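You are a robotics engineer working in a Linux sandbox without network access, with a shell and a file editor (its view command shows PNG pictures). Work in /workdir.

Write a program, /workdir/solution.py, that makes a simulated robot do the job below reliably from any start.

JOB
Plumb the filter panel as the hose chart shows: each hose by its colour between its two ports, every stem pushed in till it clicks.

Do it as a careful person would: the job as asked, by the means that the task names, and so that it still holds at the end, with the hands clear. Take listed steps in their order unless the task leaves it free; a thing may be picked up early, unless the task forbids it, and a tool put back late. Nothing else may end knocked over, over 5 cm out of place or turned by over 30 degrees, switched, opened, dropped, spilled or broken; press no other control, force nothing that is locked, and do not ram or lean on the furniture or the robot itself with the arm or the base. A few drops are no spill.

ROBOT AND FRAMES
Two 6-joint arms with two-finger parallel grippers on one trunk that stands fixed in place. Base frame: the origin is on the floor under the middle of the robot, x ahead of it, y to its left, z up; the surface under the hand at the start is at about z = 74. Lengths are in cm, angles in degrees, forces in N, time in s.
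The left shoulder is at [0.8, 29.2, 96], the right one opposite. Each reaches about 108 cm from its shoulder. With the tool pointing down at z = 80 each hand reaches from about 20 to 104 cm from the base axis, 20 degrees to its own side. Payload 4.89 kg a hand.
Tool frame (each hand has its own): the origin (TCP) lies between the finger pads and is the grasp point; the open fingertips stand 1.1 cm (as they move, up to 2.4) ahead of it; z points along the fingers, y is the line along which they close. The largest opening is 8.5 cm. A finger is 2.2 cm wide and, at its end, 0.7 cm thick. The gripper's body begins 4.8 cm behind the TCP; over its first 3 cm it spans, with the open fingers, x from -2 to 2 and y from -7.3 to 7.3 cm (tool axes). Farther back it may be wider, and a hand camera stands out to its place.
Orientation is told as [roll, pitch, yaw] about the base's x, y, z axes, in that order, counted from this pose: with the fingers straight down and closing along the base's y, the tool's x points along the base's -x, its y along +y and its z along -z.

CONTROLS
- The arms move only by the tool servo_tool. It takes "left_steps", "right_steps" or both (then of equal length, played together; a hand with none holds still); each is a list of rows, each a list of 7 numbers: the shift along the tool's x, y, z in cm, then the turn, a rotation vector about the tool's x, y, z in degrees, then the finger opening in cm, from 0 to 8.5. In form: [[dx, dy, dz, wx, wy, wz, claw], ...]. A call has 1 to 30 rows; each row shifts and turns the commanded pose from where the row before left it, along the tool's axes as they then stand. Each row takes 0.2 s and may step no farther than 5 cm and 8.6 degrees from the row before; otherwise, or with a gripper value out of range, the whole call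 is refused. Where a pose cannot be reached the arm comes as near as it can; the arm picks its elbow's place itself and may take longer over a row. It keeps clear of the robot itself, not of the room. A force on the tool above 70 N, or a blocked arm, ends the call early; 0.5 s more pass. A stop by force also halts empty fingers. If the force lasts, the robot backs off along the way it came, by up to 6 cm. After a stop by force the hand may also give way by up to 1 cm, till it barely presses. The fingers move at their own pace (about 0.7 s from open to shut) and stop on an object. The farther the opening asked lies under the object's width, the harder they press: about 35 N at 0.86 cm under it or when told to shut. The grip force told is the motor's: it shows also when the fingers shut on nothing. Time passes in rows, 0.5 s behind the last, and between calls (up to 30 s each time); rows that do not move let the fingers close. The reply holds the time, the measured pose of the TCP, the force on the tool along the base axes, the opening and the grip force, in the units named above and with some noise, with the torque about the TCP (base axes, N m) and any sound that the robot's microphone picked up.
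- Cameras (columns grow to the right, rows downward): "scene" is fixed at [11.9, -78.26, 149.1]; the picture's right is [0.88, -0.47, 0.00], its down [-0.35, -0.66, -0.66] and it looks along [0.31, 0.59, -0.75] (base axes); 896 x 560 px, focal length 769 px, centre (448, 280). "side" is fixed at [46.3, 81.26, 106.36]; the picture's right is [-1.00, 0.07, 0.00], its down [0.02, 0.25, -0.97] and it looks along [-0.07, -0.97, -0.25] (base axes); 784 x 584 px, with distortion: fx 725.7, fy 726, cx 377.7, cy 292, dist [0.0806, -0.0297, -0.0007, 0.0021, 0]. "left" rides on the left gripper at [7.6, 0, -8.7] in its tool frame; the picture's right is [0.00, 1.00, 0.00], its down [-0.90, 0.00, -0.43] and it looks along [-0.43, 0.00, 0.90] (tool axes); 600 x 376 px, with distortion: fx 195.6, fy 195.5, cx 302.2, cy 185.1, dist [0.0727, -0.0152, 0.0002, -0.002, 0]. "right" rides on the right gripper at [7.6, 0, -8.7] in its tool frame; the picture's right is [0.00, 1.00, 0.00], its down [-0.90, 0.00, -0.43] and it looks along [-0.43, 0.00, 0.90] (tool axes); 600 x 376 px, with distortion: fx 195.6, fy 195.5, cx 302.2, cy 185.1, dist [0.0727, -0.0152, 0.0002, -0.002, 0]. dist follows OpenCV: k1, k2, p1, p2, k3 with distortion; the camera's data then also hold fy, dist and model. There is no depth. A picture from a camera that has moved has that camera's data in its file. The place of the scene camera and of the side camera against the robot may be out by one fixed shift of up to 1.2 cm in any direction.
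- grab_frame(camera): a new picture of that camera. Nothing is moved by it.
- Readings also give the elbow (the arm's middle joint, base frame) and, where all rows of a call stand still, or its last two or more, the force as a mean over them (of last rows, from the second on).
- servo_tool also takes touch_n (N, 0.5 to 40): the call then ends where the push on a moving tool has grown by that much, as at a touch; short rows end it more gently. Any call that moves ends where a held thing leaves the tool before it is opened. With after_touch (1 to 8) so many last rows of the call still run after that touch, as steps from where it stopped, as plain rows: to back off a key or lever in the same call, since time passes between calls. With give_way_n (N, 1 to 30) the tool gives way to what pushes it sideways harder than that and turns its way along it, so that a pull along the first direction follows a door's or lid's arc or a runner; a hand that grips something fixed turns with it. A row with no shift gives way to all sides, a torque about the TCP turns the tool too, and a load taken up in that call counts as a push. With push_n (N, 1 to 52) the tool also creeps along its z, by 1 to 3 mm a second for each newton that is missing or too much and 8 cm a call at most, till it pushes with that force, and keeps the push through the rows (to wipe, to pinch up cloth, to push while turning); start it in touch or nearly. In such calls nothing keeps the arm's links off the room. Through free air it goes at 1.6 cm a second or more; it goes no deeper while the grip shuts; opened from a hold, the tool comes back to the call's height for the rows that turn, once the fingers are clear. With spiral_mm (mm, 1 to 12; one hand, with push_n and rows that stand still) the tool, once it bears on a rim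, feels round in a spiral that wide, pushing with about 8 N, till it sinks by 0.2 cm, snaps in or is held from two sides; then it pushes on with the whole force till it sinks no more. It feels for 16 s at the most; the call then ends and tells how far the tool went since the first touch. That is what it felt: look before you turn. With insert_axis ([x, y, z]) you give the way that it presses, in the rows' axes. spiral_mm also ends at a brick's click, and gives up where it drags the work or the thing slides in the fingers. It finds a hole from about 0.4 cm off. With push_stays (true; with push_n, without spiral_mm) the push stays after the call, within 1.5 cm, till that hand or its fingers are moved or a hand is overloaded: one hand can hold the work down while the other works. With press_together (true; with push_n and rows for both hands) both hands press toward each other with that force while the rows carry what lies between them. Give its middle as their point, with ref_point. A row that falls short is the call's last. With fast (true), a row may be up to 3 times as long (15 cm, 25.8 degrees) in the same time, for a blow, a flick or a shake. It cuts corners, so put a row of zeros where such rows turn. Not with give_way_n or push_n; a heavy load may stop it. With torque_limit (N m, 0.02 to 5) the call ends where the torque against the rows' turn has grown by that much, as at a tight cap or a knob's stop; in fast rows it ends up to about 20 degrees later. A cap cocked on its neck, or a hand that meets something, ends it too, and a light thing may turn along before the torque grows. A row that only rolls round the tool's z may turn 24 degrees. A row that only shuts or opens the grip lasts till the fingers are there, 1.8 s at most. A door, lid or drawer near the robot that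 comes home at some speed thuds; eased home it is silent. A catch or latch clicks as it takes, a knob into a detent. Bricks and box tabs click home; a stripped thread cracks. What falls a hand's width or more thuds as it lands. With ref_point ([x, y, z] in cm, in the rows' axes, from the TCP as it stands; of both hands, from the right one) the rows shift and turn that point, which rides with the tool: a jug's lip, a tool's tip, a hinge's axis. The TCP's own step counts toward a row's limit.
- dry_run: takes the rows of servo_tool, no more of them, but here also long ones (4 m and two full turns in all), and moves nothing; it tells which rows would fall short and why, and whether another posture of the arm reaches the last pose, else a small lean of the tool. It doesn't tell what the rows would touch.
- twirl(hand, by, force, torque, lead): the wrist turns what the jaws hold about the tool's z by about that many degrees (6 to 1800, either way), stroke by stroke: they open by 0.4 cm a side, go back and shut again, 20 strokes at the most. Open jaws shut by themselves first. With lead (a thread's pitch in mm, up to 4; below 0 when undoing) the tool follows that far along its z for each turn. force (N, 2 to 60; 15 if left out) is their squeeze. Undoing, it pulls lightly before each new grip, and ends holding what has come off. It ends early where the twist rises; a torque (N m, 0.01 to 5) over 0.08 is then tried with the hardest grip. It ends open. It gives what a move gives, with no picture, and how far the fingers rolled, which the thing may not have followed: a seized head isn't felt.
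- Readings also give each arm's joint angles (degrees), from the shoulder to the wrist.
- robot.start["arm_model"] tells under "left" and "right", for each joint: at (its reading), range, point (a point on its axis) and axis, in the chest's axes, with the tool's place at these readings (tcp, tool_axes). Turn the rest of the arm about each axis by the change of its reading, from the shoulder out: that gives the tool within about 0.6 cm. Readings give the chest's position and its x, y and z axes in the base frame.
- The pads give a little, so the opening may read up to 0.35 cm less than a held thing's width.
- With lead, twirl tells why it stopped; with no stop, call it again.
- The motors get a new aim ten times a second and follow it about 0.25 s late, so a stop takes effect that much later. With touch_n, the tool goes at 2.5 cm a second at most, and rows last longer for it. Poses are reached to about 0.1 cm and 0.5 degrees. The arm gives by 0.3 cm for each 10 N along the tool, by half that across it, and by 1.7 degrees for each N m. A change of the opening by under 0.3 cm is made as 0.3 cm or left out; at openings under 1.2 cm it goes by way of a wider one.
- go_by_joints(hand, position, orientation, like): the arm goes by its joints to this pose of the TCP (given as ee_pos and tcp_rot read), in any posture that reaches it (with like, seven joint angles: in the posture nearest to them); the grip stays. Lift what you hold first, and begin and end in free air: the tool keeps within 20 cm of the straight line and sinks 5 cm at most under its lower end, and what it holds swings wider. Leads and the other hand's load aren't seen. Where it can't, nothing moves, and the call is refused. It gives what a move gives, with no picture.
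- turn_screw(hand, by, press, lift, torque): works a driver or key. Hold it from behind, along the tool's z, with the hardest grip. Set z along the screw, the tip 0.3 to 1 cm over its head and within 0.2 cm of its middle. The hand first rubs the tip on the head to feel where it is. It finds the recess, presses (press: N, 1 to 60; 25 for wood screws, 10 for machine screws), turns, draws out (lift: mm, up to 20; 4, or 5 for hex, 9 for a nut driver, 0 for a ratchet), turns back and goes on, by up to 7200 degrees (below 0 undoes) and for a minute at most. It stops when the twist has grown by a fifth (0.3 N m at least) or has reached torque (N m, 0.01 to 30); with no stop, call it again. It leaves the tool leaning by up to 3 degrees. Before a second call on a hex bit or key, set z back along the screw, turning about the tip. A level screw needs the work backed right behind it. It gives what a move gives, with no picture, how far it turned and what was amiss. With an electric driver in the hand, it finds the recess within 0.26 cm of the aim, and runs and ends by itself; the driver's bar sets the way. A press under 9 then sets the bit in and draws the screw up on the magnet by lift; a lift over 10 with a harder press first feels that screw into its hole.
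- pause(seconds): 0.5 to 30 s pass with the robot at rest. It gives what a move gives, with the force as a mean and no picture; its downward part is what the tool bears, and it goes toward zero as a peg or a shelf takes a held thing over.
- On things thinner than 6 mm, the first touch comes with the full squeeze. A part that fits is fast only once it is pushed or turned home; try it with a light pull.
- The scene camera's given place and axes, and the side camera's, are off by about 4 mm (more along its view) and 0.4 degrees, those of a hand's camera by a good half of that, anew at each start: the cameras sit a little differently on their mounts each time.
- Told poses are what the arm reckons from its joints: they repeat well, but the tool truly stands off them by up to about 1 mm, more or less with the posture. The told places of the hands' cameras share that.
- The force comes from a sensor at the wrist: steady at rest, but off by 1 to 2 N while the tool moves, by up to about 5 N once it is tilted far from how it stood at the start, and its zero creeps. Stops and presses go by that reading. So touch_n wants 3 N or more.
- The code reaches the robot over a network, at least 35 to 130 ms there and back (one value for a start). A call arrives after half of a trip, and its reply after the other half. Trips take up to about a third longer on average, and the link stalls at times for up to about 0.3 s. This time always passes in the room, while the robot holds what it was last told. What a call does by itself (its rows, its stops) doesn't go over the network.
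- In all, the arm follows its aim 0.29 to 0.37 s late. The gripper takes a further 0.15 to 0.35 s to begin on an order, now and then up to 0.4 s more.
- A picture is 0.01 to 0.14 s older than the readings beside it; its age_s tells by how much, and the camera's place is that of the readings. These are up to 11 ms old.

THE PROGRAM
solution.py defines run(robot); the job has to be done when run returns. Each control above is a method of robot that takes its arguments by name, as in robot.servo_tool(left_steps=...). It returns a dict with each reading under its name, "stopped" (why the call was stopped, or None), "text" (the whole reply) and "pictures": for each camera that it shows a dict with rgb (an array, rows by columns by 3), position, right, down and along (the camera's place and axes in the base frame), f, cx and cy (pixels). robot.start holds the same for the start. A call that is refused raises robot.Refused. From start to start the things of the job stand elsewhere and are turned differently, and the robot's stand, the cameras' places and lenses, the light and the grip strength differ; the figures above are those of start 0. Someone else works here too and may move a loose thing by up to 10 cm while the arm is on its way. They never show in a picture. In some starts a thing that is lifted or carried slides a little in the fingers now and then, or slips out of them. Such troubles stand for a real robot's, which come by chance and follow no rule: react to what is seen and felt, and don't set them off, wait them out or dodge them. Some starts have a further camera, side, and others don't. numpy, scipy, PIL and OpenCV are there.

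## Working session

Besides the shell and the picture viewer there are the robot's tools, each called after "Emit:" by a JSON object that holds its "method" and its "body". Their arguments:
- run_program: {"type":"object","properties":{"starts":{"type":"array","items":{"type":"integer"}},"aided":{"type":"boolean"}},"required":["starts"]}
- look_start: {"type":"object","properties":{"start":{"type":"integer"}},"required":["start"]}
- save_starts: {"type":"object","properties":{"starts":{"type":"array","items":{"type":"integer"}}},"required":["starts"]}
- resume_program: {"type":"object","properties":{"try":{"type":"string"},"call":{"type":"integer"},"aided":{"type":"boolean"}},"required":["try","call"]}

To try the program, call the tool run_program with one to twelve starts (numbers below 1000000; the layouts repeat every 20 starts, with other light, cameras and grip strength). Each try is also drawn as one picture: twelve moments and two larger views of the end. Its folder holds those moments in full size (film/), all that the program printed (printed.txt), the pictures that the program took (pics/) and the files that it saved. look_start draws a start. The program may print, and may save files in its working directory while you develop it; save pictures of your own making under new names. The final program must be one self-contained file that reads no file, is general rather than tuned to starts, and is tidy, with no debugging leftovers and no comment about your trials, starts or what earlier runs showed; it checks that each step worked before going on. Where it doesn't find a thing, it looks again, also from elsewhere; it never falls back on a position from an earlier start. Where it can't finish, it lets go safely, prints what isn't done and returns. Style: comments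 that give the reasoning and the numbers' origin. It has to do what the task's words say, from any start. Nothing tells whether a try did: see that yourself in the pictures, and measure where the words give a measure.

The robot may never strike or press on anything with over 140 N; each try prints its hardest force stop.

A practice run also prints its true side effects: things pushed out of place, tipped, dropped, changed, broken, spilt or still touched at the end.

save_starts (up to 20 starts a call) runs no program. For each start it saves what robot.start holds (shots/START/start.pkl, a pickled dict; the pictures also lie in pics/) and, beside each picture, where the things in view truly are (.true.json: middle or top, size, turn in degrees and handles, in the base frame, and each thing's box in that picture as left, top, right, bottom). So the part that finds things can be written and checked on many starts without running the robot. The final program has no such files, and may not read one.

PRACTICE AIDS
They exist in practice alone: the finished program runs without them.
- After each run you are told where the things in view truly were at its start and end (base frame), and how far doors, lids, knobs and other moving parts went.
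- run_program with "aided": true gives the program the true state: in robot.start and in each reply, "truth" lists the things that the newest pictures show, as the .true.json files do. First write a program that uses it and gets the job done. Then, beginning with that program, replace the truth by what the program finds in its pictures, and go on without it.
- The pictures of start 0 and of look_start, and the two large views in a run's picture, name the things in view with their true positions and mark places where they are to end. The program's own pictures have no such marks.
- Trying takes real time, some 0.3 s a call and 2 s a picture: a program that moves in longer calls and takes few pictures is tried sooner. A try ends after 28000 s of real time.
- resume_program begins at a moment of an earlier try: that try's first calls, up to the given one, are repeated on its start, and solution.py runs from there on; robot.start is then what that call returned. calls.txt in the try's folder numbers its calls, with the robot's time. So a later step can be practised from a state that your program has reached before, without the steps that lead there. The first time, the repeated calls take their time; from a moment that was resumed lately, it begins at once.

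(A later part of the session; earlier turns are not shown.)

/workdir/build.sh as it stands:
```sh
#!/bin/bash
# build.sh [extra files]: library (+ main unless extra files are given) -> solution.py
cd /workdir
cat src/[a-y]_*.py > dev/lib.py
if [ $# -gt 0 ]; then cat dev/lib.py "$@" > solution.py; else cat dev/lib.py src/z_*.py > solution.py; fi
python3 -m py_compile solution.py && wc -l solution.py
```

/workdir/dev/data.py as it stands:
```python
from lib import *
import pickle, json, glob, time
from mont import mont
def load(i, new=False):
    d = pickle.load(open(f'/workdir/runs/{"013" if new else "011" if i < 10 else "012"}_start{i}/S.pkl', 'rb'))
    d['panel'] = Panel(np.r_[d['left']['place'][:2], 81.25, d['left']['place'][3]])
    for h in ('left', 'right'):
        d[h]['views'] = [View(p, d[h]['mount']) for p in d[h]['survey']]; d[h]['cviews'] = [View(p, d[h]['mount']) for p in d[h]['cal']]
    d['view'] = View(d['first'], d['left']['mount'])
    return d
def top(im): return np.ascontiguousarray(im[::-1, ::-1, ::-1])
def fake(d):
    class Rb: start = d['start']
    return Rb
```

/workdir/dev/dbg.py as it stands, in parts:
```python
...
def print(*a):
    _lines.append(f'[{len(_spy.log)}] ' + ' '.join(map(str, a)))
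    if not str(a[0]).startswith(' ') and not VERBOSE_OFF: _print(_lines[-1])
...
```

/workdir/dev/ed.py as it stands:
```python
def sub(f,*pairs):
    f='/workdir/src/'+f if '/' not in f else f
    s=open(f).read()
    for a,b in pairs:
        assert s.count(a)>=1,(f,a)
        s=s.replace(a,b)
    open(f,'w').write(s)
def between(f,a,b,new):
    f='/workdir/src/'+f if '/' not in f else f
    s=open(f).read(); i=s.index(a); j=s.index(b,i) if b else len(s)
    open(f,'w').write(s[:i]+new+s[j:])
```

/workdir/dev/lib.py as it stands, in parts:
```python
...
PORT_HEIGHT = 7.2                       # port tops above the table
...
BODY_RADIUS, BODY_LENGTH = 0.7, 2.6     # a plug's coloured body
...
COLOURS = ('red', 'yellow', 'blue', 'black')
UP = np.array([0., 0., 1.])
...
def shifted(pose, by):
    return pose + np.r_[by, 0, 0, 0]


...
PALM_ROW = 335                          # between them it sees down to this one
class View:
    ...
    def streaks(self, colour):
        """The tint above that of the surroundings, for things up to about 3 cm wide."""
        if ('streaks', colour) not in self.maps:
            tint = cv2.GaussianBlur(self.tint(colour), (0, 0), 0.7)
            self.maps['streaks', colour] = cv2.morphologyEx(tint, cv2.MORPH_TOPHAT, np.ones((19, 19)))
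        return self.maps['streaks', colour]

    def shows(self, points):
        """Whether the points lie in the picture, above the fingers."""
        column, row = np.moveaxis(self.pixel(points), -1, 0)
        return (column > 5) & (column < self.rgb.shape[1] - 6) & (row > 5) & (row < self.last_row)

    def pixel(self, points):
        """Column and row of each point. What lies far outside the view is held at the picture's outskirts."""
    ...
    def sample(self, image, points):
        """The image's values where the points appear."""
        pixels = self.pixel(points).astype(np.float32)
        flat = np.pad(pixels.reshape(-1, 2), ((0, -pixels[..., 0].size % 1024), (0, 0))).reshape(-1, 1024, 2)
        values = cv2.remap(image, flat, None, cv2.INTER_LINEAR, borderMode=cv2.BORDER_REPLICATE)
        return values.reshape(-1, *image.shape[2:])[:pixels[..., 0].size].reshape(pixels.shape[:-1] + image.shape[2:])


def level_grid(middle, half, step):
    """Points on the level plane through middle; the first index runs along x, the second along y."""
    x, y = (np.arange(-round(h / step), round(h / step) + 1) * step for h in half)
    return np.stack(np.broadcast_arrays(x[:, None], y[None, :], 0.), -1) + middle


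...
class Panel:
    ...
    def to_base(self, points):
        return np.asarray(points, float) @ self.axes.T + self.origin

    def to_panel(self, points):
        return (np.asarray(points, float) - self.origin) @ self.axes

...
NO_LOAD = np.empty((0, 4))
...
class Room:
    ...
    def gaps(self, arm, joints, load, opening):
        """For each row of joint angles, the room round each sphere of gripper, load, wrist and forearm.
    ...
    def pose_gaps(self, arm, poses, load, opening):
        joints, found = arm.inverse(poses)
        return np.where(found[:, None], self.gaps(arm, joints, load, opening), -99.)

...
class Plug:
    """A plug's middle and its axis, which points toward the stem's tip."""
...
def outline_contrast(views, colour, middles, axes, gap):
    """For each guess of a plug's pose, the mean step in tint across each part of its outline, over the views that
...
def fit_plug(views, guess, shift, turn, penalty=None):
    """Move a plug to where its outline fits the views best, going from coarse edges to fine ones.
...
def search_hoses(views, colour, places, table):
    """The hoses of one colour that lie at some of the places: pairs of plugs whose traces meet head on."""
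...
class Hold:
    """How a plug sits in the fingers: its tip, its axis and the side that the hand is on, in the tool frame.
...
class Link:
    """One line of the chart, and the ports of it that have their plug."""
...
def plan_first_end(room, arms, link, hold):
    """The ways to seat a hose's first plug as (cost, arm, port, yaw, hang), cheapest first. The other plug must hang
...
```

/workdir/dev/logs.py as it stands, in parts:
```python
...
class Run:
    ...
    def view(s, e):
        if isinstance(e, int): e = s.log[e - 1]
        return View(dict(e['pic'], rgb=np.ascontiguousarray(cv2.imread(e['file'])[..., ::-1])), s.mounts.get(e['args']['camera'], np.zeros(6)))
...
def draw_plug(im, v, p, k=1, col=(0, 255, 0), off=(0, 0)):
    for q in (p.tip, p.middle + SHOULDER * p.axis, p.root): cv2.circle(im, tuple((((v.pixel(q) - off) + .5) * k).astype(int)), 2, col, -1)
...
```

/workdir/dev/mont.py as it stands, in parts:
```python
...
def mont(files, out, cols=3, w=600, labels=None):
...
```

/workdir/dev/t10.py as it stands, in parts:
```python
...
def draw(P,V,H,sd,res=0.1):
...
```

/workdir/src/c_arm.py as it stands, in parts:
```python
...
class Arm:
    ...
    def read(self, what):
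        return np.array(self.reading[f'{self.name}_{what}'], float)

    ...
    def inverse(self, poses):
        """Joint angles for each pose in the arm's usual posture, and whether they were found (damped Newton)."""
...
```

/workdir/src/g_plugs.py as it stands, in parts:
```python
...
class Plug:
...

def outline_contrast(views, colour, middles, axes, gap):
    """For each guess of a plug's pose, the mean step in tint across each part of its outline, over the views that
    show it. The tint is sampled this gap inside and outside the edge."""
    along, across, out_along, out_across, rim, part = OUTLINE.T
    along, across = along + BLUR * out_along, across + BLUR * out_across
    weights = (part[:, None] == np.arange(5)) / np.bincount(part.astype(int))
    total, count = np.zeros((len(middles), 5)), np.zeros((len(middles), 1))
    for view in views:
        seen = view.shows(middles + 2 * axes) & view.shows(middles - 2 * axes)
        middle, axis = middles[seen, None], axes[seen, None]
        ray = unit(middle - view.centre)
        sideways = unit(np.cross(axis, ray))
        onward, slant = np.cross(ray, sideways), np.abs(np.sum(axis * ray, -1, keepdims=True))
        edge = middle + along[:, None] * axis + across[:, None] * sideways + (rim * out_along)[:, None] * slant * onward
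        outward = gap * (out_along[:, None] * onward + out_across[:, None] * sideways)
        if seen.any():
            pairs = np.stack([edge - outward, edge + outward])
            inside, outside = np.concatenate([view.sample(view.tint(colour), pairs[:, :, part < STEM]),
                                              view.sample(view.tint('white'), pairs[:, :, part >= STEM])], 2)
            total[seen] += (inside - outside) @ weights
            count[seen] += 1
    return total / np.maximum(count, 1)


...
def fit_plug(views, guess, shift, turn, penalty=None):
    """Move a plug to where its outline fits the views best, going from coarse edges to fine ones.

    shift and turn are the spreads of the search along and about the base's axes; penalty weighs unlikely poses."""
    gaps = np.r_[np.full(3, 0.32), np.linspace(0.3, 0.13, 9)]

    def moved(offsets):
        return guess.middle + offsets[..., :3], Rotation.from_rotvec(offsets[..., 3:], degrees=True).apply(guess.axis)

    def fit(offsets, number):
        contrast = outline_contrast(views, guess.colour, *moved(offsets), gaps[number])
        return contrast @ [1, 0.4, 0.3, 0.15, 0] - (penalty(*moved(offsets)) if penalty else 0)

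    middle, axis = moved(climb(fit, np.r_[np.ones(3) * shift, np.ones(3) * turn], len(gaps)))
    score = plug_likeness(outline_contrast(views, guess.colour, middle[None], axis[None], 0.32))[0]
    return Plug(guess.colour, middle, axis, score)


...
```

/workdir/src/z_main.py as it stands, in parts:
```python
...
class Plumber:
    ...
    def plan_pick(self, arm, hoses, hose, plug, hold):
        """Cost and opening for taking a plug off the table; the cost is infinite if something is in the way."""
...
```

```bash
cd /workdir/dev && grep -n "pick\|first\|##" ../runs/032_start9/lines.txt | head -12; echo; head -40 ../runs/032_start5/lines.txt; cat t24.py t20.py mont.py
```

```text
1:[28]  ## red hose FEED - SEDIMENT IN 40
2:[46]  first 4 21 left [47.2 37.7 75.2] 3.0 FEED -8 1.0 33.0
3:[50]    pick [47.13 37.72 74.93] [ 0.29 -0.94  0.2 ]
14:[75]  ## red hose FEED - SEDIMENT IN 108
15:[93]  first 3 21 left [68. 25. 76.] 3.0 FEED 113 1.0 33.0
16:[97]    pick [68.   24.99 76.02] [ 0.27 -0.96  0.07]
25:[116]  ## red hose FEED - SEDIMENT IN 166
39:[141]  ## yellow hose SEDIMENT OUT - CARBON IN 218
40:[159]  first 3 37 left [62.5 34.5 74.7] 3.0 CARBON IN 37 -1.0 33.0
41:[163]    pick [62.5  34.52 74.71] [-0.01 -1.    0.  ]
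49:[181]  ## yellow hose SEDIMENT OUT - CARBON IN 272
65:[210]  ## yellow hose CARBON OUT - PUMP IN 325

[28]  ## red hose FEED - SEDIMENT IN 39
[46] red hose FEED - SEDIMENT IN: no hose to take
[48]  ## red hose FEED - SEDIMENT IN 67
[66] red hose FEED - SEDIMENT IN: no hose to take
[68]  ## red hose FEED - SEDIMENT IN 92
[86] red hose FEED - SEDIMENT IN: no hose to take
[88]  ## yellow hose SEDIMENT OUT - CARBON IN 118
[106]  first 3 33 left [46.1 20.6 74.8] 3.0 SEDIMENT OUT -40 -1.0 33.0
[110]    pick [46.09 20.6  74.76] [-0.13 -0.99  0.  ]
[118]    panel 2 0.18 [-0.02  0.03  0.   -0.02]
[120]    rim [-0.18 33.  ] [-1. -1.  1.]
[122]    feel [ 0.22 -0.04 -1.1 ] : it sank and bears again, or is
[123]     lean [-0.   -0.01 -1.11] [-4.  2. 13.] 1.41
[124]     lean [ 0.04 -0.04 -1.2 ] [-3.  2. 18.] 1.41
[125]     lean [ 0.03 -0.05 -1.63] [-2.  1. 15.] 1.41
[126]    push [ 0.02 -0.04 -1.63] snap
[128]  ## yellow hose SEDIMENT OUT - CARBON IN 171
[135]    cands [(0.44, 0.54, [0.7, -0.6, -0.2]), (0.37, 0.67, [1.9, 2.1, 1.8]), (0.44, 0.54, [0.7, -0.6, -0.2]), (0.3, 0.5, [0.9, 2.3, 2.6])]
[135]  hanging left 2 0.44 [44.45 -1.53 79.75]
[139]    cands [(0.46, 0.52, [0.7, -0.6, -0.1]), (0.47, 0.53, [0.7, -0.6, -0.1]), (0.16, 0.45, [1.1, 2.0, 2.5]), (0.13, 0.43, [6.7, 0.6, -2.7])]
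[139]  hanging left 3 0.47 [44.45 -1.55 79.8 ]
[142]    cands [(0.49, 0.56, [0.7, -0.6, -0.1]), (0.5, 0.56, [0.7, -0.6, -0.1]), (0.18, 0.44, [0.9, 2.3, 2.6])]
[142]  hanging left 4 0.5 [44.5  -1.56 79.8 ]
[146]    cands [(0.46, 0.56, [0.7, -0.6, -0.1]), (0.46, 0.56, [0.7, -0.6, -0.1])]
[146]  hanging left 5 0.46 [44.49 -1.53 79.81]
[146]    panel 3 0.28 [-0.03  0.02  0.   -0.05]
[146]  second 15 [ -6. -41.  88.] 119.99999999999999
[149]    cands [(0.43, 0.52, [0.7, -0.6, -0.1]), (0.43, 0.53, [0.7, -0.6, -0.1])]
[149]  final [44.5  -1.53 79.77] [ 0.07  0.15 -0.99]
[154]    panel 2 0.31 [ 0.07  0.07 -0.    0.05]
[156]    rim [-0.11 33.  ] [-2. -1.  2.]
[158]    feel [ 0.05 -0.07 -1.06] : it sank and bears again, or is
[159]     lean [-0.01  0.   -1.07] [ 1. -0. 12.] 1.43
[160]     lean [ 0.04  0.01 -1.21] [-1. -2. 19.] 1.43
[161]     lean [ 0.02  0.   -1.59] [ 2. -2. 17.] 1.43
[162]    push [ 0.02  0.01 -1.6 ] snap
[164]  ## yellow hose CARBON OUT - PUMP IN 240
[182]  first 2 37 left [72.8 18.9 74.8] 3.0 CARBON OUT 50 1.0 33.0
[186]    pick [72.85 18.86 74.76] [ 0.11 -0.99  0.  ]
[194]    panel 2 0.4 [-0.06  0.03 -0.    0.25]
from logs import *
r=Run('029_start0')
class R: start=r.start
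arms=[Arm(R,'left'),Arm(R,'right')]; room=Room(arms); room.panel=r.P; room.chart=r.chart; a=arms[0]; a.opening=0
h=Hold()
def at(pose): a.reading={'left_ee_pos':pose[:3],'left_tcp_rot':pose[3:],'left_joint angles':a.inverse(pose)[0][0]}
for p,port,yaw in (([34.7,19,83.7],'FEED',18),([34.7,19,83.7],'FEED',123),([69,13,83.7],'SEDIMENT OUT',123),([42,14,83.7],'MEMBRANE IN',48)):
    at(h.pose(np.array(p),heading(-90),UP)); t=time.time(); path=room.route(a,h.upright(r.P.port(port)+6*UP,yaw),h.load(1))
    rows=a.rows(path); print(time.time()-t,len(path),np.linalg.norm(rows[:,:3],axis=1).max(),np.linalg.norm(rows[:,3:],axis=1).max(),path[:,2].max(),room.clearance(a,path,h.load(1)).round(1))
for l in (('red','FEED','SEDIMENT IN'),('yellow','SEDIMENT OUT','CARBON IN')):
    link=Link(*l); t=time.time(); w=plan_first_end(room,arms,link,h); print(time.time()-t,[(round(x[0]),x[1].name,x[2],round(x[3]),x[4]) for x in w[:5]])
    room.standing[link]=arch(*(r.P.to_panel(r.P.port(n)) for n in link.ports))
from logs import *
def cases(names):
    for name in names:
        r=Run(name); cur=[]
        for e in r.log:
            if 'pic' in e and e['chain'] in ('second_end/look_round/look','second_end/look'):
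                cur.append(e)
                if e['chain']=='second_end/look':
                    T=[t for t in e['truth'] if 'plug' in t['name']]
                    B=[t for t in T if 77<t['centre'][2]<81.2]
                    if B:
                        b=np.array(B[0]['centre']); A=min([np.array(t['centre']) for t in T if t['centre'][2]>81.3],key=lambda c:np.linalg.norm(c-b))
                        port=min(PORTS,key=lambda p:np.linalg.norm(r.P.port(p)-A))
                        yield r,cur,B[0],r.P.port(port)
                    cur=[]
if __name__=='__main__':
  ims=[]
  for r,es,B,anchor in cases(['026_start0','026_start13']):
    vs=[r.view(e) for e in es]; vs[-1].last_row=PALM_ROW
    b=np.array(B['centre']); out=unit((b-anchor)*[1,1,0]); g=hanging_plug(B['name'].split()[0],anchor,out)
    p=fit_plug(vs,g,0.3,4)
    print(B,(g.middle-b).round(2),(p.middle-b).round(2),p.axis,g.axis)
    for v in vs:
        c=v.pixel(b).astype(int); o=c-40; im=cv2.resize(np.pad(v.rgb,((40,40),(40,40),(0,0)))[c[1]:c[1]+80,c[0]:c[0]+80],None,fx=4,fy=4,interpolation=cv2.INTER_CUBIC)
        draw_plug(im,v,p,4,(0,255,0),o); draw_plug(im,v,Plug('',b,g.axis),4,(255,0,255),o); ims.append(im[...,::-1])
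  W=5; ims+= [ims[0]*0]*(-len(ims)%W)
  cv2.imwrite('../v/a.png',np.vstack([np.hstack(ims[i:i+W]) for i in range(0,len(ims),W)]))
import sys, cv2, numpy as np, os
def mont(files, out, cols=3, w=600, labels=None):
    ims=[]
    for i,f in enumerate(files):
        im=cv2.imread(f) if isinstance(f,str) else f
        im=cv2.resize(im,(w,int(im.shape[0]*w/im.shape[1])),interpolation=cv2.INTER_AREA if im.shape[1]>w else cv2.INTER_CUBIC)
        lab=labels[i] if labels else (os.path.basename(f) if isinstance(f,str) else '')
        cv2.putText(im,lab,(4,14),0,0.5,(0,0,0),3); cv2.putText(im,lab,(4,14),0,0.5,(0,255,0),1)
        ims.append(im)
    rows=[]
    for i in range(0,len(ims),cols):
        r=ims[i:i+cols]; H=max(x.shape[0] for x in r)
        r=[np.pad(x,((0,H-x.shape[0]),(0,0),(0,0))) for x in r]+[np.zeros((H,w,3),np.uint8)]*(cols-len(r))
        rows.append(np.hstack(r))
    cv2.imwrite(out,np.vstack(rows))
if __name__=='__main__':
    mont(sys.argv[4:],sys.argv[1],int(sys.argv[2]),int(sys.argv[3]))
```

```bash
cd /workdir/dev && cat > sv.py <<'E'
"""sv.py RUN:N ... : mosaic of the survey that ends at call N, with the traced hoses"""
from logs import *
import sys
from t10 import draw
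def survey_views(r,n):
    es=[e for e in r.pics if e['n']<=n and 'survey' in e['chain']]
    out=[es[-1]]
    for e in es[-2::-1]:
        if out[0]['n']-e['n']>4: break
        out.insert(0,e)
    return out
if __name__=='__main__':
  ims=[]
  for a in sys.argv[1:]:
    name,n=a.split(':'); r=Run(name); es=survey_views(r,int(n)); V=[r.view(e) for e in es]; P=r.P; sd=1 if es[0]['args']['camera']=='left' else -1
    places = np.vstack([level_grid([0, 30 * sd, z - PORT_HEIGHT], (36, 24), 0.3).reshape(-1, 3) for z in (0.7, 1.5)])
    H=[h for c in COLOURS for h in search_hoses(V,c,P.to_base(places),P.table)]
    print(a,P.place.round(1),[(h.colour,round(h.score,2),[p.middle.round(1).tolist() for p in h.plugs]) for h in H])
    ims+=[draw(P,V,H,sd)]
    mont([e['file'] for e in es],'../v/b.png',3,600)
  mont(ims,'../v/a.png',min(5,len(ims)),380,sys.argv[1:])
E
cd .. && ./build.sh src/z_main.py dev/dbg.py && cd dev && python3 sv.py 032_start9:46 032_start9:93 032_start5:46
```

```text
1359 solution.py
032_start9:46 [64.   4.7 81.2 -7.2] [('red', np.float64(0.92), [[43.3, 36.7, 75.0], [47.2, 37.7, 75.2]]), ('yellow', np.float64(0.67), [[85.0, 23.8, 74.7], [81.2, 24.9, 74.7]]), ('yellow', np.float64(0.64), [[56.6, 37.0, 74.7], [52.7, 36.7, 74.7]]), ('yellow', np.float64(0.63), [[66.5, 34.6, 74.8], [62.5, 34.5, 74.7]])]
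032_start9:93 [64.   4.7 81.2 -7.2] [('red', np.float64(0.88), [[68.0, 25.0, 76.0], [63.5, 24.2, 76.1]]), ('yellow', np.float64(0.67), [[85.0, 23.8, 74.7], [81.1, 24.9, 74.7]]), ('yellow', np.float64(0.61), [[56.6, 36.9, 74.7], [52.8, 36.7, 74.7]])]
032_start5:46 [ 52.2 -10.2  81.3   4.9] [('red', np.float64(0.93), [[41.5, 22.5, 74.8], [38.0, 20.5, 74.8]]), ('yellow', np.float64(0.76), [[46.0, 20.6, 74.8], [50.0, 20.1, 74.8]]), ('yellow', np.float64(0.71), [[68.8, 18.5, 74.7], [73.1, 19.0, 74.8]])]
```

View /workdir/v/b.png

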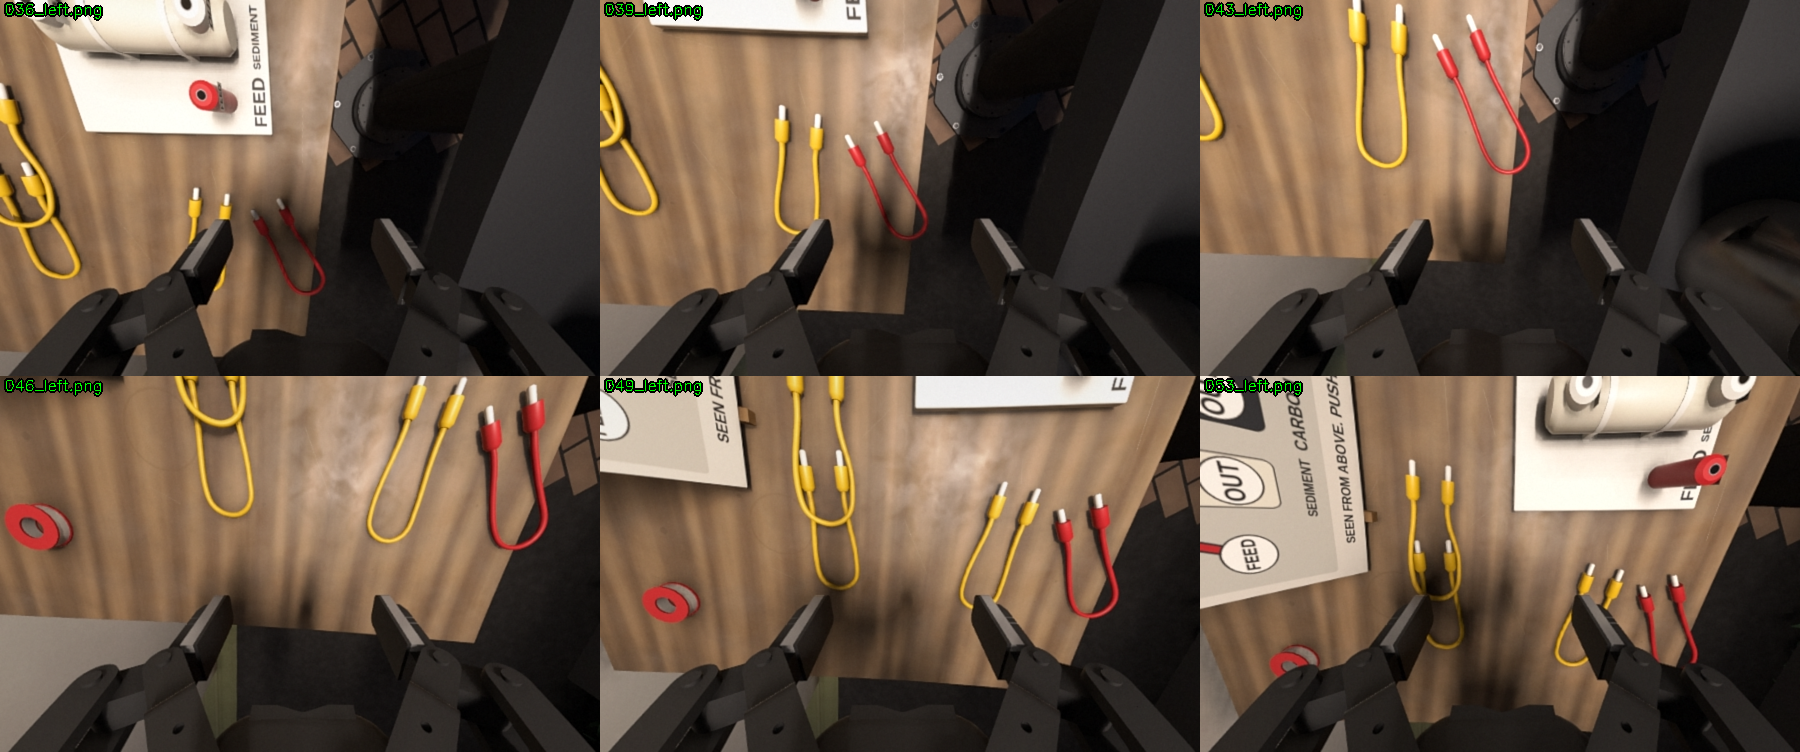

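```bash
cd /workdir/dev && cat > t32.py <<'E'
from sv import *
exec(open('../src/z_main.py').read())
r=Run('032_start5')
class R: start=r.start
p=Plumber(R); p.room.panel=r.P; p.room.chart=r.chart; P=r.P
print(r.chart, P.to_panel(r.chart[:3]))
V=[r.view(e) for e in survey_views(r,46)]
places = np.vstack([level_grid([0, 30, z - PORT_HEIGHT], (36, 24), 0.3).reshape(-1, 3) for z in (0.7, 1.5)])
H=[h for c in COLOURS for h in search_hoses(V,c,P.to_base(places),P.table)]
link=Link('red','FEED','SEDIMENT IN')
for hold in (Hold(),Hold(45),Hold(57)):
    w=plan_first_end(p.room,p.arms,link,hold); print([(round(x[0]),x[1].name,x[2],round(x[3]),x[4]) for x in w[:8]])
    for plug in H[0].plugs:
        for arm in p.arms:
            pose=hold.pose(plug.tip,plug.axis,UP); g=p.room.pose_gaps(arm,[shifted(pose,k*UP) for k in (0,5,9)],NO_LOAD,3.)
            print(plug.middle,plug.axis,arm.name,p.plan_pick(arm,H,H[0],plug,hold),g.min(1),g.argmin(1),g.shape,arm.inverse(pose)[0])
E
python3 t32.py
```

```text
[77.97  0.1  75.44 -2.52] [26.53  8.1  -5.82]
[(16, 'left', 'FEED', 110, -1), (16, 'right', 'FEED', 110, -1), (17, 'left', 'FEED', -10, 1), (17, 'right', 'FEED', -10, 1), (17, 'left', 'FEED', -55, -1), (17, 'right', 'FEED', -55, -1), (18, 'left', 'FEED', 110, 1), (18, 'right', 'FEED', 110, 1)]
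[41.52 22.46 74.8 ] [ 0.48 -0.88  0.02] left (np.float64(inf), 3.0) [-1.75 -2.17 -1.9 ] [37 37 37] (3, 42) [[-34.81  49.2  164.   203.23  32.45  78.22]]
[41.52 22.46 74.8 ] [ 0.48 -0.88  0.02] right (np.float64(inf), 3.0) [-4.93 -4.02 -2.99] [1 1 1] (3, 42) [[ 65.14  78.43  23.9   58.56 133.02 -35.41]]
[38.03 20.54 74.84] [ 0.47 -0.88  0.01] left (np.float64(inf), 3.0) [-3.14 -3.63 -3.09] [37 37 37] (3, 42) [[-35.53  61.89 169.54 219.81  33.39  76.12]]
[38.03 20.54 74.84] [ 0.47 -0.88  0.01] right (np.float64(inf), 3.0) [-8.35 -7.28 -6.27] [1 1 1] (3, 42) [[ 66.55  71.37  38.07  65.14 131.21 -33.99]]
[(15, 'left', 'FEED', 80, -1), (15, 'right', 'FEED', 80, -1), (16, 'left', 'FEED', 95, -1), (16, 'right', 'FEED', 95, -1), (16, 'left', 'FEED', 110, -1), (16, 'right', 'FEED', 110, -1), (19, 'right', 'FEED', 50, -1), (19, 'left', 'FEED', 50, -1)]
[41.52 22.46 74.8 ] [ 0.48 -0.88  0.02] left (np.float64(inf), 3.0) [-1.39 -1.45 -1.  ] [37 37 37] (3, 42) [[-26.17  36.78 162.54 201.77  43.95  93.38]]
[41.52 22.46 74.8 ] [ 0.48 -0.88  0.02] right (np.float64(inf), 3.0) [-4.63 -3.58 -2.7 ] [1 1 1] (3, 42) [[ 63.39  67.98  41.94  79.22 126.3  -44.87]]
[38.03 20.54 74.84] [ 0.47 -0.88  0.01] left (np.float64(inf), 3.0) [-2.64 -2.7  -2.07] [37 37 37] (3, 42) [[-24.94  43.63 167.58 214.25  44.69  94.24]]
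[38.03 20.54 74.84] [ 0.47 -0.88  0.01] right (np.float64(inf), 3.0) [-7.34 -6.46 -5.69] [1 1 1] (3, 42) [[ 64.75  62.88  51.9   83.51 124.79 -43.16]]
[(16, 'left', 'FEED', 65, -1), (16, 'right', 'FEED', 65, -1), (16, 'right', 'FEED', -85, 1), (16, 'left', 'FEED', -85, 1), (20, 'right', 'FEED', 50, -1), (20, 'left', 'FEED', -130, 1), (20, 'left', 'FEED', 50, -1), (20, 'right', 'FEED', 35, 1)]
[41.52 22.46 74.8 ] [ 0.48 -0.88  0.02] left (np.float64(inf), 3.0) [-0.44 -0.21  0.35] [37 37 37] (3, 42) [[-16.38  24.81 158.77 191.68  56.77 104.55]]
[41.52 22.46 74.8 ] [ 0.48 -0.88  0.02] right (np.float64(inf), 3.0) [-2.6  -1.83 -1.15] [1 1 1] (3, 42) [[ 61.04  60.73  54.15  94.89 118.26 -52.41]]
[38.03 20.54 74.84] [ 0.47 -0.88  0.01] left (np.float64(inf), 3.0) [-1.52 -1.24 -0.57] [37 37 37] (3, 42) [[-13.53  26.03 163.09 198.41  57.8  107.07]]
[38.03 20.54 74.84] [ 0.47 -0.88  0.01] right (np.float64(inf), 3.0) [-4.68 -4.15 -3.64] [1 1 1] (3, 42) [[ 62.35  56.25  62.78  98.6  117.04 -50.62]]
```

```bash
cd /workdir/dev && cat > t33.py <<'E'
from sv import *
r=Run('032_start9'); es=survey_views(r,46)+[r.log[48]]; print([e['n'] for e in es], [e['chain'] for e in es][-1])
es=[e for e in r.pics if 28<e['n']<=50 and 'reach' not in e['chain']]
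T=[t for e in es for t in e['truth'] if 'red' in t['name'] and 'plug' in t['name']][-2:]; print(T)
b=np.array([47.2,37.7,74.7]); ims=[]
V=[r.view(e) for e in es]; V[-1].last_row=PALM_ROW
p=Plug('red',[47.13,37.72,74.93],[0.29,-0.94,0.2])
flat = Plug('red', [*p.middle[:2], r.P.table + BODY_RADIUS], p.axis * [1, 1, 0]); vs=[v for v in V if v.shows(p.middle)]
flat = fit_plug(vs, flat, np.array([0.1, 0.1, 0]), np.array([0, 0, 2])); print(flat.middle,flat.axis,flat.score,fit_plug(vs,p,0.03,0.5).score)
for v in V:
    print(v.centre,v.shows(b),outline_contrast([v],'red',np.array([p.middle,flat.middle]),np.array([p.axis,flat.axis]),0.15).round(2).tolist())
    if not v.shows(b): continue
    c=v.pixel(b).astype(int); o=c-45; im=cv2.resize(np.pad(v.rgb,((45,45),(45,45),(0,0)))[c[1]:c[1]+90,c[0]:c[0]+90],None,fx=4,fy=4,interpolation=cv2.INTER_CUBIC)
    draw_plug(im,v,p,4,(0,255,0),o); draw_plug(im,v,flat,4,(0,0,255),o); ims.append(im[...,::-1])
cv2.imwrite('../v/a.png',np.hstack(ims))
E
python3 t33.py; sed -n 3,16p ../runs/032_start9/lines.txt
```

```text
[31, 34, 37, 40, 43, 46, 49] first_end/pick/go
[{'name': 'red hose plug', 'centre': [43.2, 36.7, 74.7], 'size': [1.4, 1.4, 4.2], 'yaw': 22.0, 'tilt': 90, 'foot_top_z': [74.0, 75.4]}, {'name': 'red hose plug', 'centre': [47.1, 37.8, 74.7], 'size': [1.4, 1.4, 4.2], 'yaw': -169.0, 'tilt': 90, 'foot_top_z': [74.0, 75.4]}]
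[47.11 37.69 74.71] [ 0.27 -0.96  0.  ] 0.9750321375330289 1.0668401818722488
[ 52.83  26.59 100.23] True [[0.0, 0.0, 0.0, 0.0, 0.0], [0.0, 0.0, 0.0, 0.0, 0.0]]
[ 54.18  36.5  100.38] True [[0.82, 0.46, 0.78, 0.85, 0.71], [0.81, 0.5, 0.79, 0.77, 0.66]]
[ 55.55  46.32 100.38] True [[0.0, 0.0, 0.0, 0.0, 0.0], [0.0, 0.0, 0.0, 0.0, 0.0]]
[ 81.28  42.73 100.49] False [[0.0, 0.0, 0.0, 0.0, 0.0], [0.0, 0.0, 0.0, 0.0, 0.0]]
[ 79.91  33.18 100.3 ] True [[0.0, 0.0, 0.0, 0.0, 0.0], [0.4, 0.55, 0.96, 0.96, 0.33]]
[ 78.71  23.11 100.4 ] True [[0.0, 0.0, 0.0, 0.0, 0.0], [0.0, 0.0, 0.0, 0.0, 0.0]]
[45.79 43.2  93.21] True [[0.92, 0.74, 0.95, 0.58, 0.59], [0.94, 0.66, 0.89, 0.74, 0.4]]
[50]    pick [47.13 37.72 74.93] [ 0.29 -0.94  0.2 ]
[58]    panel 3 0.03 [-0.07  0.03  0.    0.07]
[60]    rim [-0.22 33.  ] [ 1. -2.  2.]
[62]    feel [ 0.62  0.33 -1.46] : it sank and bears again, or is
[63]     lean [ 0.06 -0.01 -1.49] [-3.  1. 12.] 1.44
[64]     lean [ 0.2  -0.04 -1.51] [-1.  1. 18.] 1.44
[65]     lean [ 0.37 -0.04 -1.59] [ 1. -0. 24.] 1.44
[66]     lean [ 0.57 -0.03 -1.73] [ 2.  1. 30.] 1.44
[67]     lean [ 0.59 -0.04 -1.73] [-0.  1. 35.] 1.44
[68]    push [ 0.56 -0.02 -1.7 ] 
[72] red hose FEED - SEDIMENT IN: the fingers are 0.0 cm apart, so they hold no plug
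[75]  ## red hose FEED - SEDIMENT IN 108
[93]  first 3 21 left [68. 25. 76.] 3.0 FEED 113 1.0 33.0
[97]    pick [68.   24.99 76.02] [ 0.27 -0.96  0.07]
```

View /workdir/v/a.png

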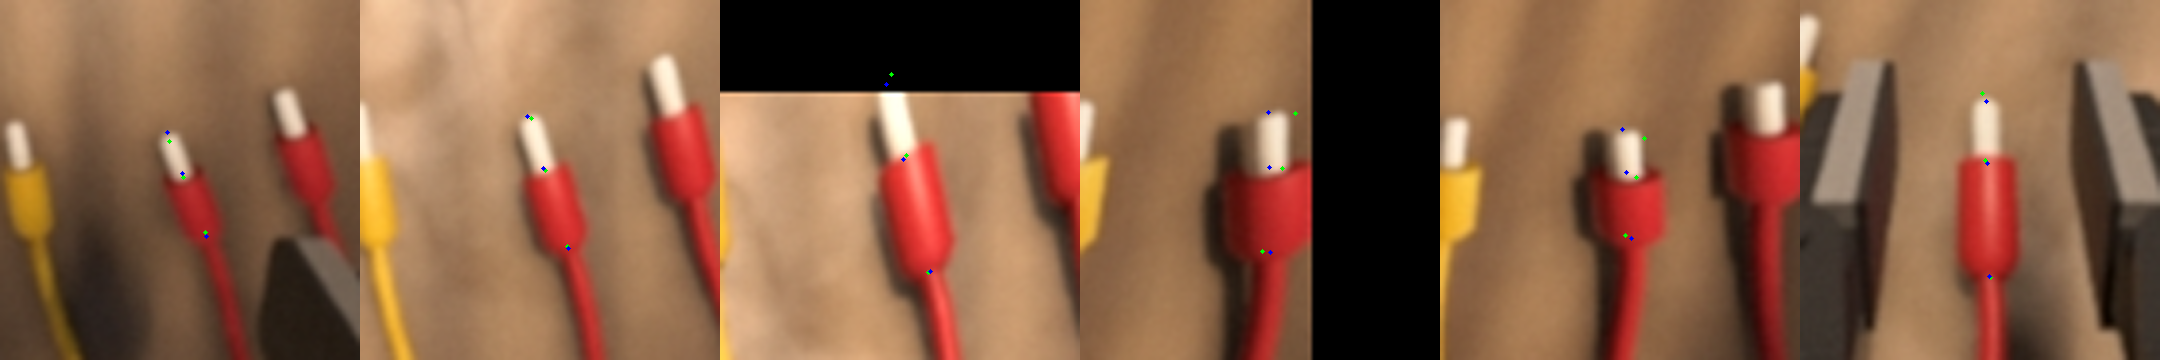

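```bash
cd /workdir/dev && cat > t34.py <<'E'
from data import *
import sys
ims=[]
for i in range(20):
    d=load(i); P=d['panel']; res=0.3
    g=P.to_base(level_grid([3,0,-7.25],(36,62),res)); L=[];
    for v in d['left']['views']+d['right']['views']+d['left']['cviews']:
        q=(g-v.centre)@v.axes[2]
        m=(v.shows(g)&(q>5))[...,None]; L.append(np.where(m,v.sample(v.rgb,g).astype(np.float32),np.nan))
    import warnings; warnings.simplefilter('ignore')
    im=top(np.nan_to_num(np.nanmedian(L,0)).astype(np.uint8))
    px=lambda x,y:(int((62-y)/res),int((39-x)/res))
    for s in (1,-1): cv2.rectangle(im,px(-10,s*23),px(20,s*46),(0,255,0),1)
    ims.append(im)
mont(ims,'../v/a.png',4,415,[f'{i} {load(i)["panel"].place.round(0)[[0,1,3]]}' for i in range(20)])
E
python3 t34.py
```

```text
(no output)
```

View /workdir/v/a.png

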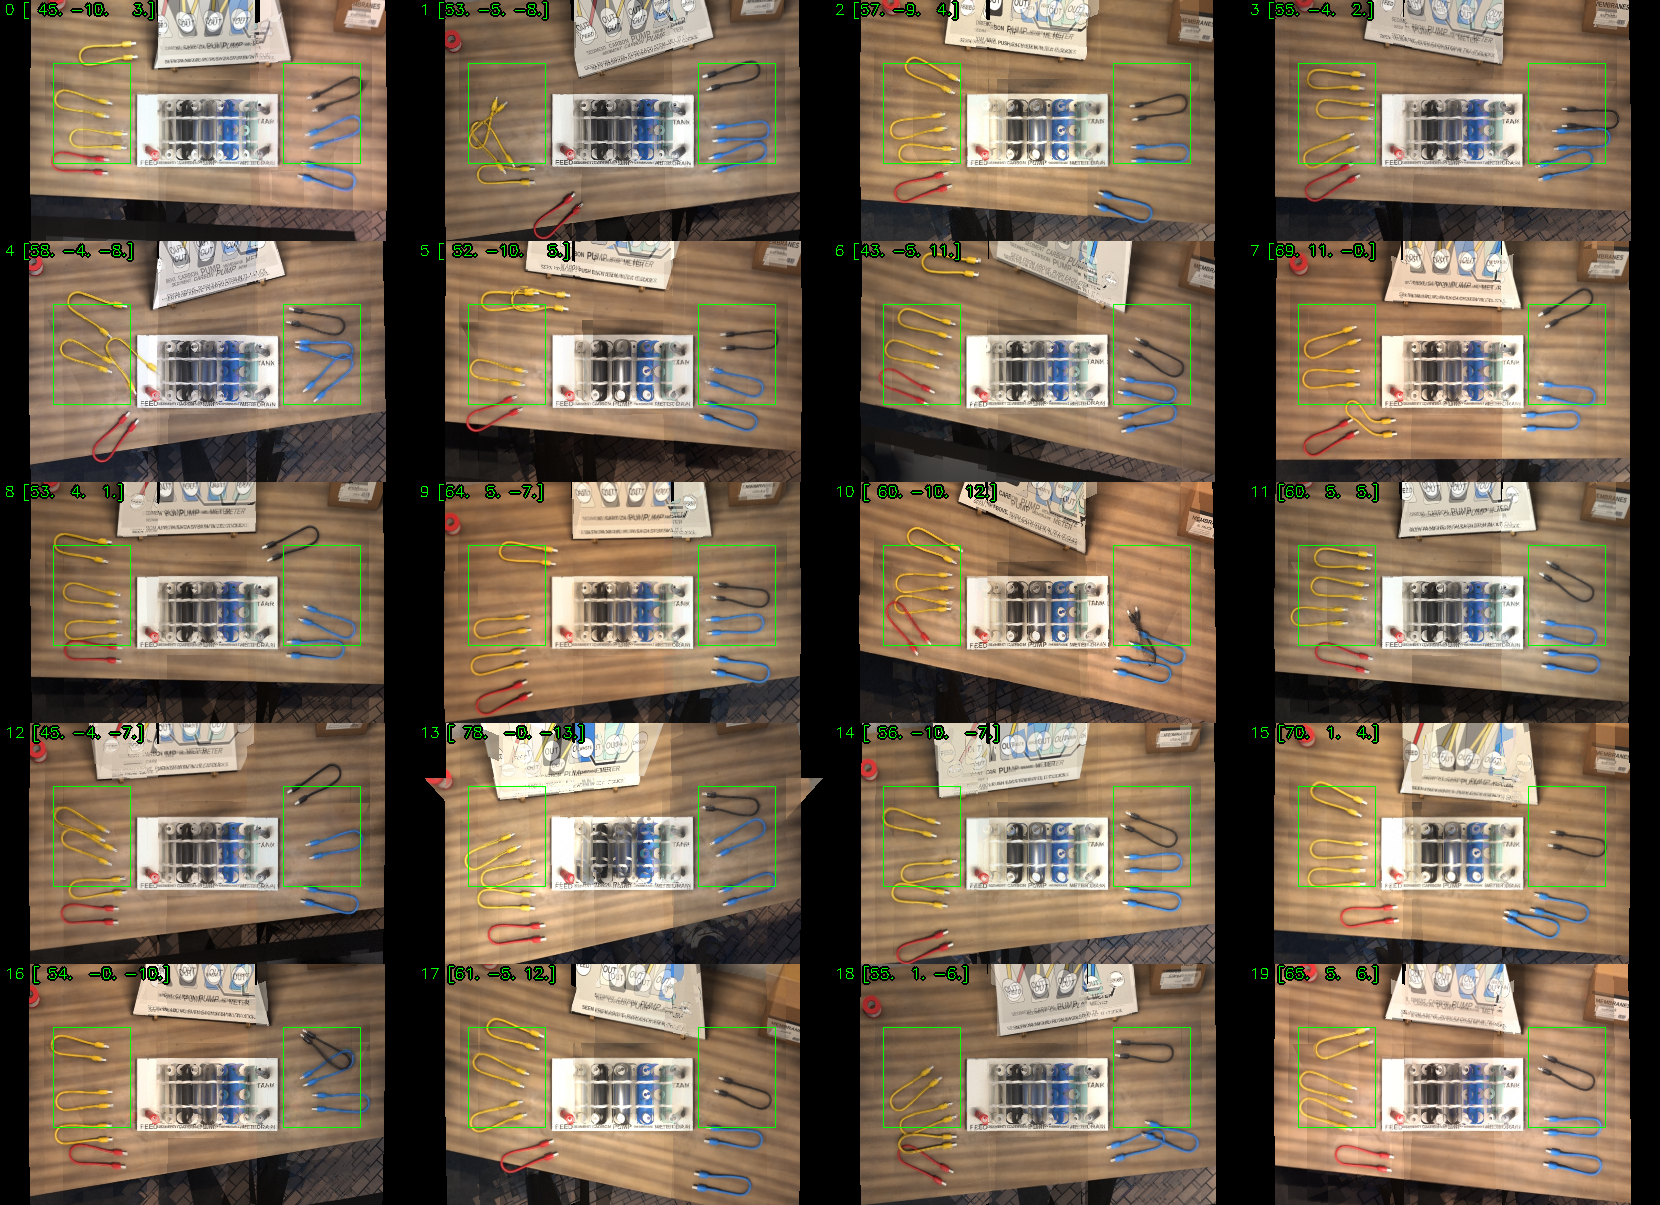

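```bash
cd /workdir/dev && cat > t35.py <<'E'
from data import *
ims=[];labs=[]
for i,h,x,y in ((1,'left',-3,37),(4,'left',4,30),(4,'right',1,-35),(7,'left',-16,28),(10,'left',0,35),(10,'right',-8,-35),(16,'right',10,-36),(18,'left',-14,33),(18,'right',-13,-33),(12,'left',5,37)):
    d=load(i); P=d['panel']; c=P.to_base([x,y,-6.7]); g=P.to_base(level_grid([x,y,-6.7],(14,14),0.07))
    V=sorted(d[h]['views'],key=lambda v:-v.shows(g).mean()+0.01*np.linalg.norm(v.centre[:2]-c[:2]))
    im=V[0].sample(V[0].rgb,g)
    for v in V[3::-1]: im=np.where(v.shows(g)[...,None],v.sample(v.rgb,g),im)
    ims.append(top(im)); labs.append(f'{i}{h[0]}')
mont(ims,'../v/a.png',5,380,labs)
E
python3 t35.py
```

```text
(no output)
```

View /workdir/v/a.png

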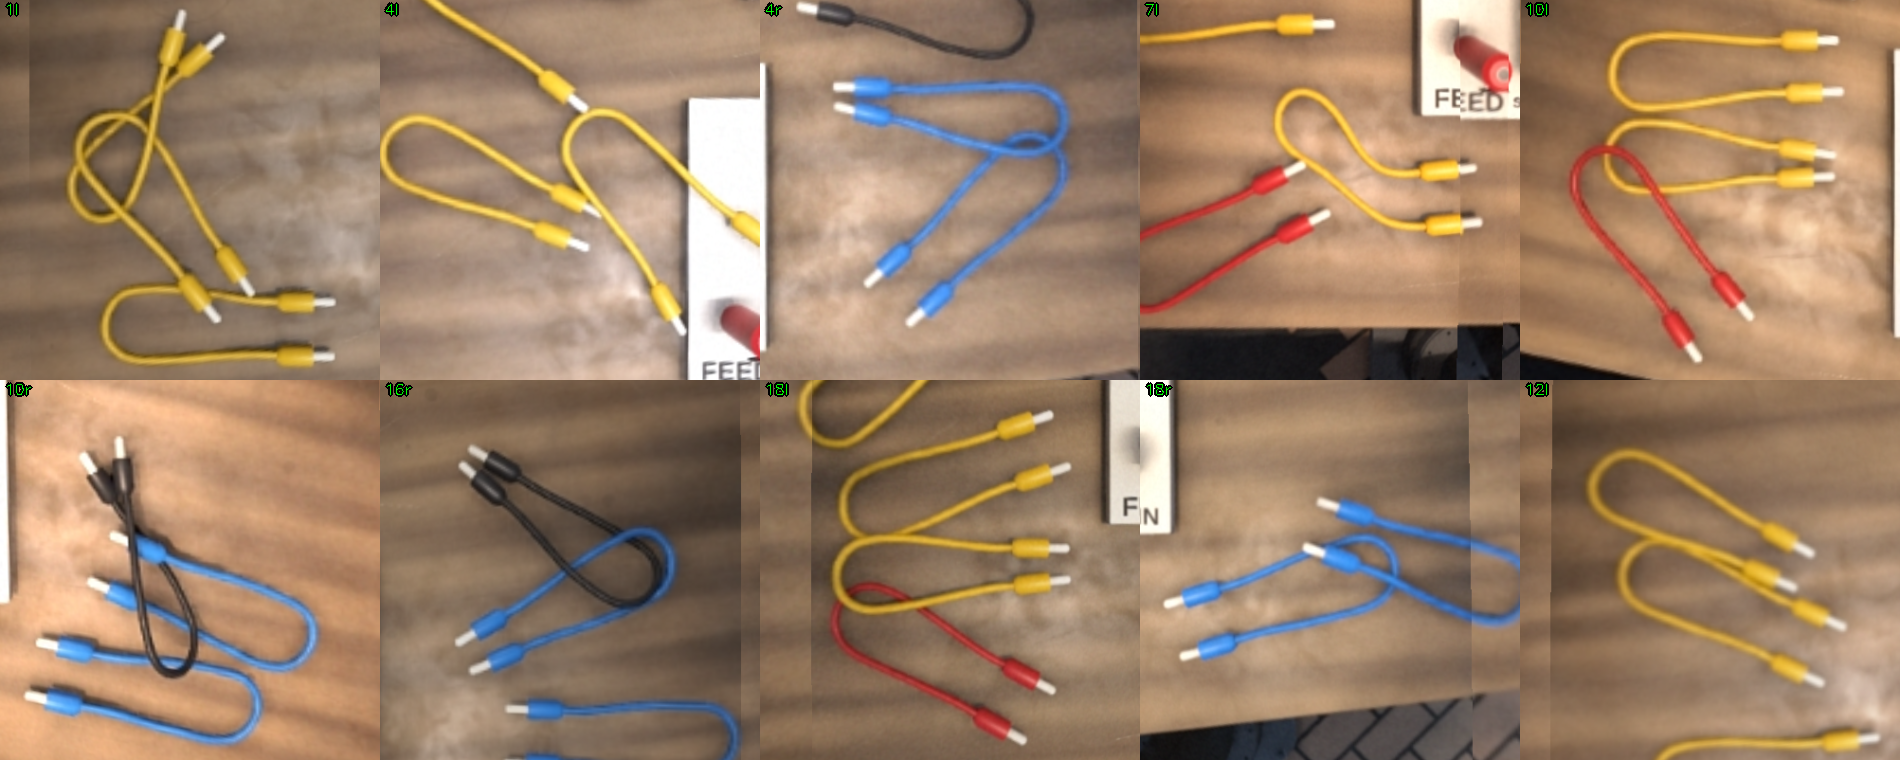

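```bash
cd /workdir && python3 - <<'E'
import sys; sys.path.insert(0,'dev')
from ed import *
sub('g_plugs.py',
('''def outline_contrast(views, colour, middles, axes, gap):
    """For each guess of a plug's pose, the mean step in tint across each part of its outline, over the views that
    show it. The tint is sampled this gap inside and outside the edge."""''',
'''def outline_contrast(views, colour, middles, axes, gap, all_show=False):
    """For each guess of a plug's pose, the mean step in tint across each part of its outline, over the views that
    show it. The tint is sampled this gap inside and outside the edge."""'''),
("seen = view.shows(middles + 2 * axes) & view.shows(middles - 2 * axes)","seen = view.shows(middles + 2 * axes) & view.shows(middles - 2 * axes) | all_show"),
("    gaps = np.r_[np.full(3, 0.32), np.linspace(0.3, 0.13, 9)]\n","    gaps = np.r_[np.full(3, 0.32), np.linspace(0.3, 0.13, 9)]\n    views = [view for view in views if view.shows(guess.tip) and view.shows(guess.root)]     # the same ones for all poses\n"),
("*moved(offsets), gaps[number])","*moved(offsets), gaps[number], True)"),
("axis[None], 0.32))[0]","axis[None], 0.32, True))[0]"))
E
./build.sh src/z_main.py dev/dbg.py; cd dev; cat > t36.py <<'E'
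from t10 import *
from multiprocessing import Pool
def strands(views, colour, places):
    seen = np.array([view.shows(places) for view in views])
    values = np.array([view.sample(view.streaks(colour), places) for view in views])
    lowest=np.sort(np.where(seen, values, 9),0)
    return np.where(seen.sum(0)>=2, np.where(seen.sum(0)>=4,lowest[1],lowest[0]),0)
def one(a):
    i,h=a; d=load(i); P=d['panel']; sd=1 if h=='left' else -1
    V=d[h]['views'][1:]; g=P.to_base(np.concatenate([level_grid([0,sd*31,z-7.25],(36,22),0.3).reshape(-1,3) for z in (0.7,1.5)]))
    H=[x for c in (('red','yellow') if sd>0 else ('blue','black')) for x in search_hoses(V,c,g,P.table)]
    g=P.to_base(np.concatenate([level_grid([0,sd*31,z-7.25],(36,22),0.3).reshape(-1,3) for z in (0.4,1.1,1.8)]))
    S={c:strands(V,c,g) for c in COLOURS}
    pickle.dump((H,g,{c:s.astype(np.float16) for c,s in S.items()}),open(f'/tmp/s{i}{h}.pkl','wb'))
    return len(H)
if __name__=='__main__':
  with Pool(2) as p: print(p.map(one,[(i,h) for i in range(20) for h in ('left','right')]))
E
time python3 t36.py; cat > t37.py <<'E'
from t10 import *
ims=[];labs=[]
for i,h in [(1,'left'),(4,'left'),(5,'left'),(10,'right'),(11,'right'),(16,'right'),(13,'left'),(13,'right'),(0,'right'),(18,'left'),(17,'right'),(6,'right')]:
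    d=load(i); P=d['panel']; sd=1 if h=='left' else -1; H,g,S=pickle.load(open(f'/tmp/s{i}{h}.pkl','rb'))
    im=draw(P,d[h]['views'][1:],H,sd); T=cKDTree(np.vstack([x.line for x in H])[:,:2])
    for c,col in zip(COLOURS,((0,0,255),(0,255,255),(255,255,0),(255,255,255))):
        q=g[S[c]>0.45]; q=P.to_panel(q[T.query(q[:,:2])[0]>1.1])
        for x,y,z in q: cv2.circle(im,(int((sd*32+19-y)/0.1),int((34-x)/0.1)),1,col,-1)
    ims.append(im); labs.append(f'{i}{h[0]}')
mont(ims,'../v/a.png',6,300,labs)
E
python3 t37.py
```

```text
1360 solution.py
[4, 3, 2, 3, 4, 3, 4, 3, 4, 3, 4, 3, 4, 3, 4, 3, 4, 3, 4, 3, 4, 3, 4, 2, 4, 3, 4, 3, 4, 3, 4, 3, 4, 3, 4, 3, 4, 3, 4, 3]
real	1m30.517s
user	2m52.649s
sys	0m3.683s
```

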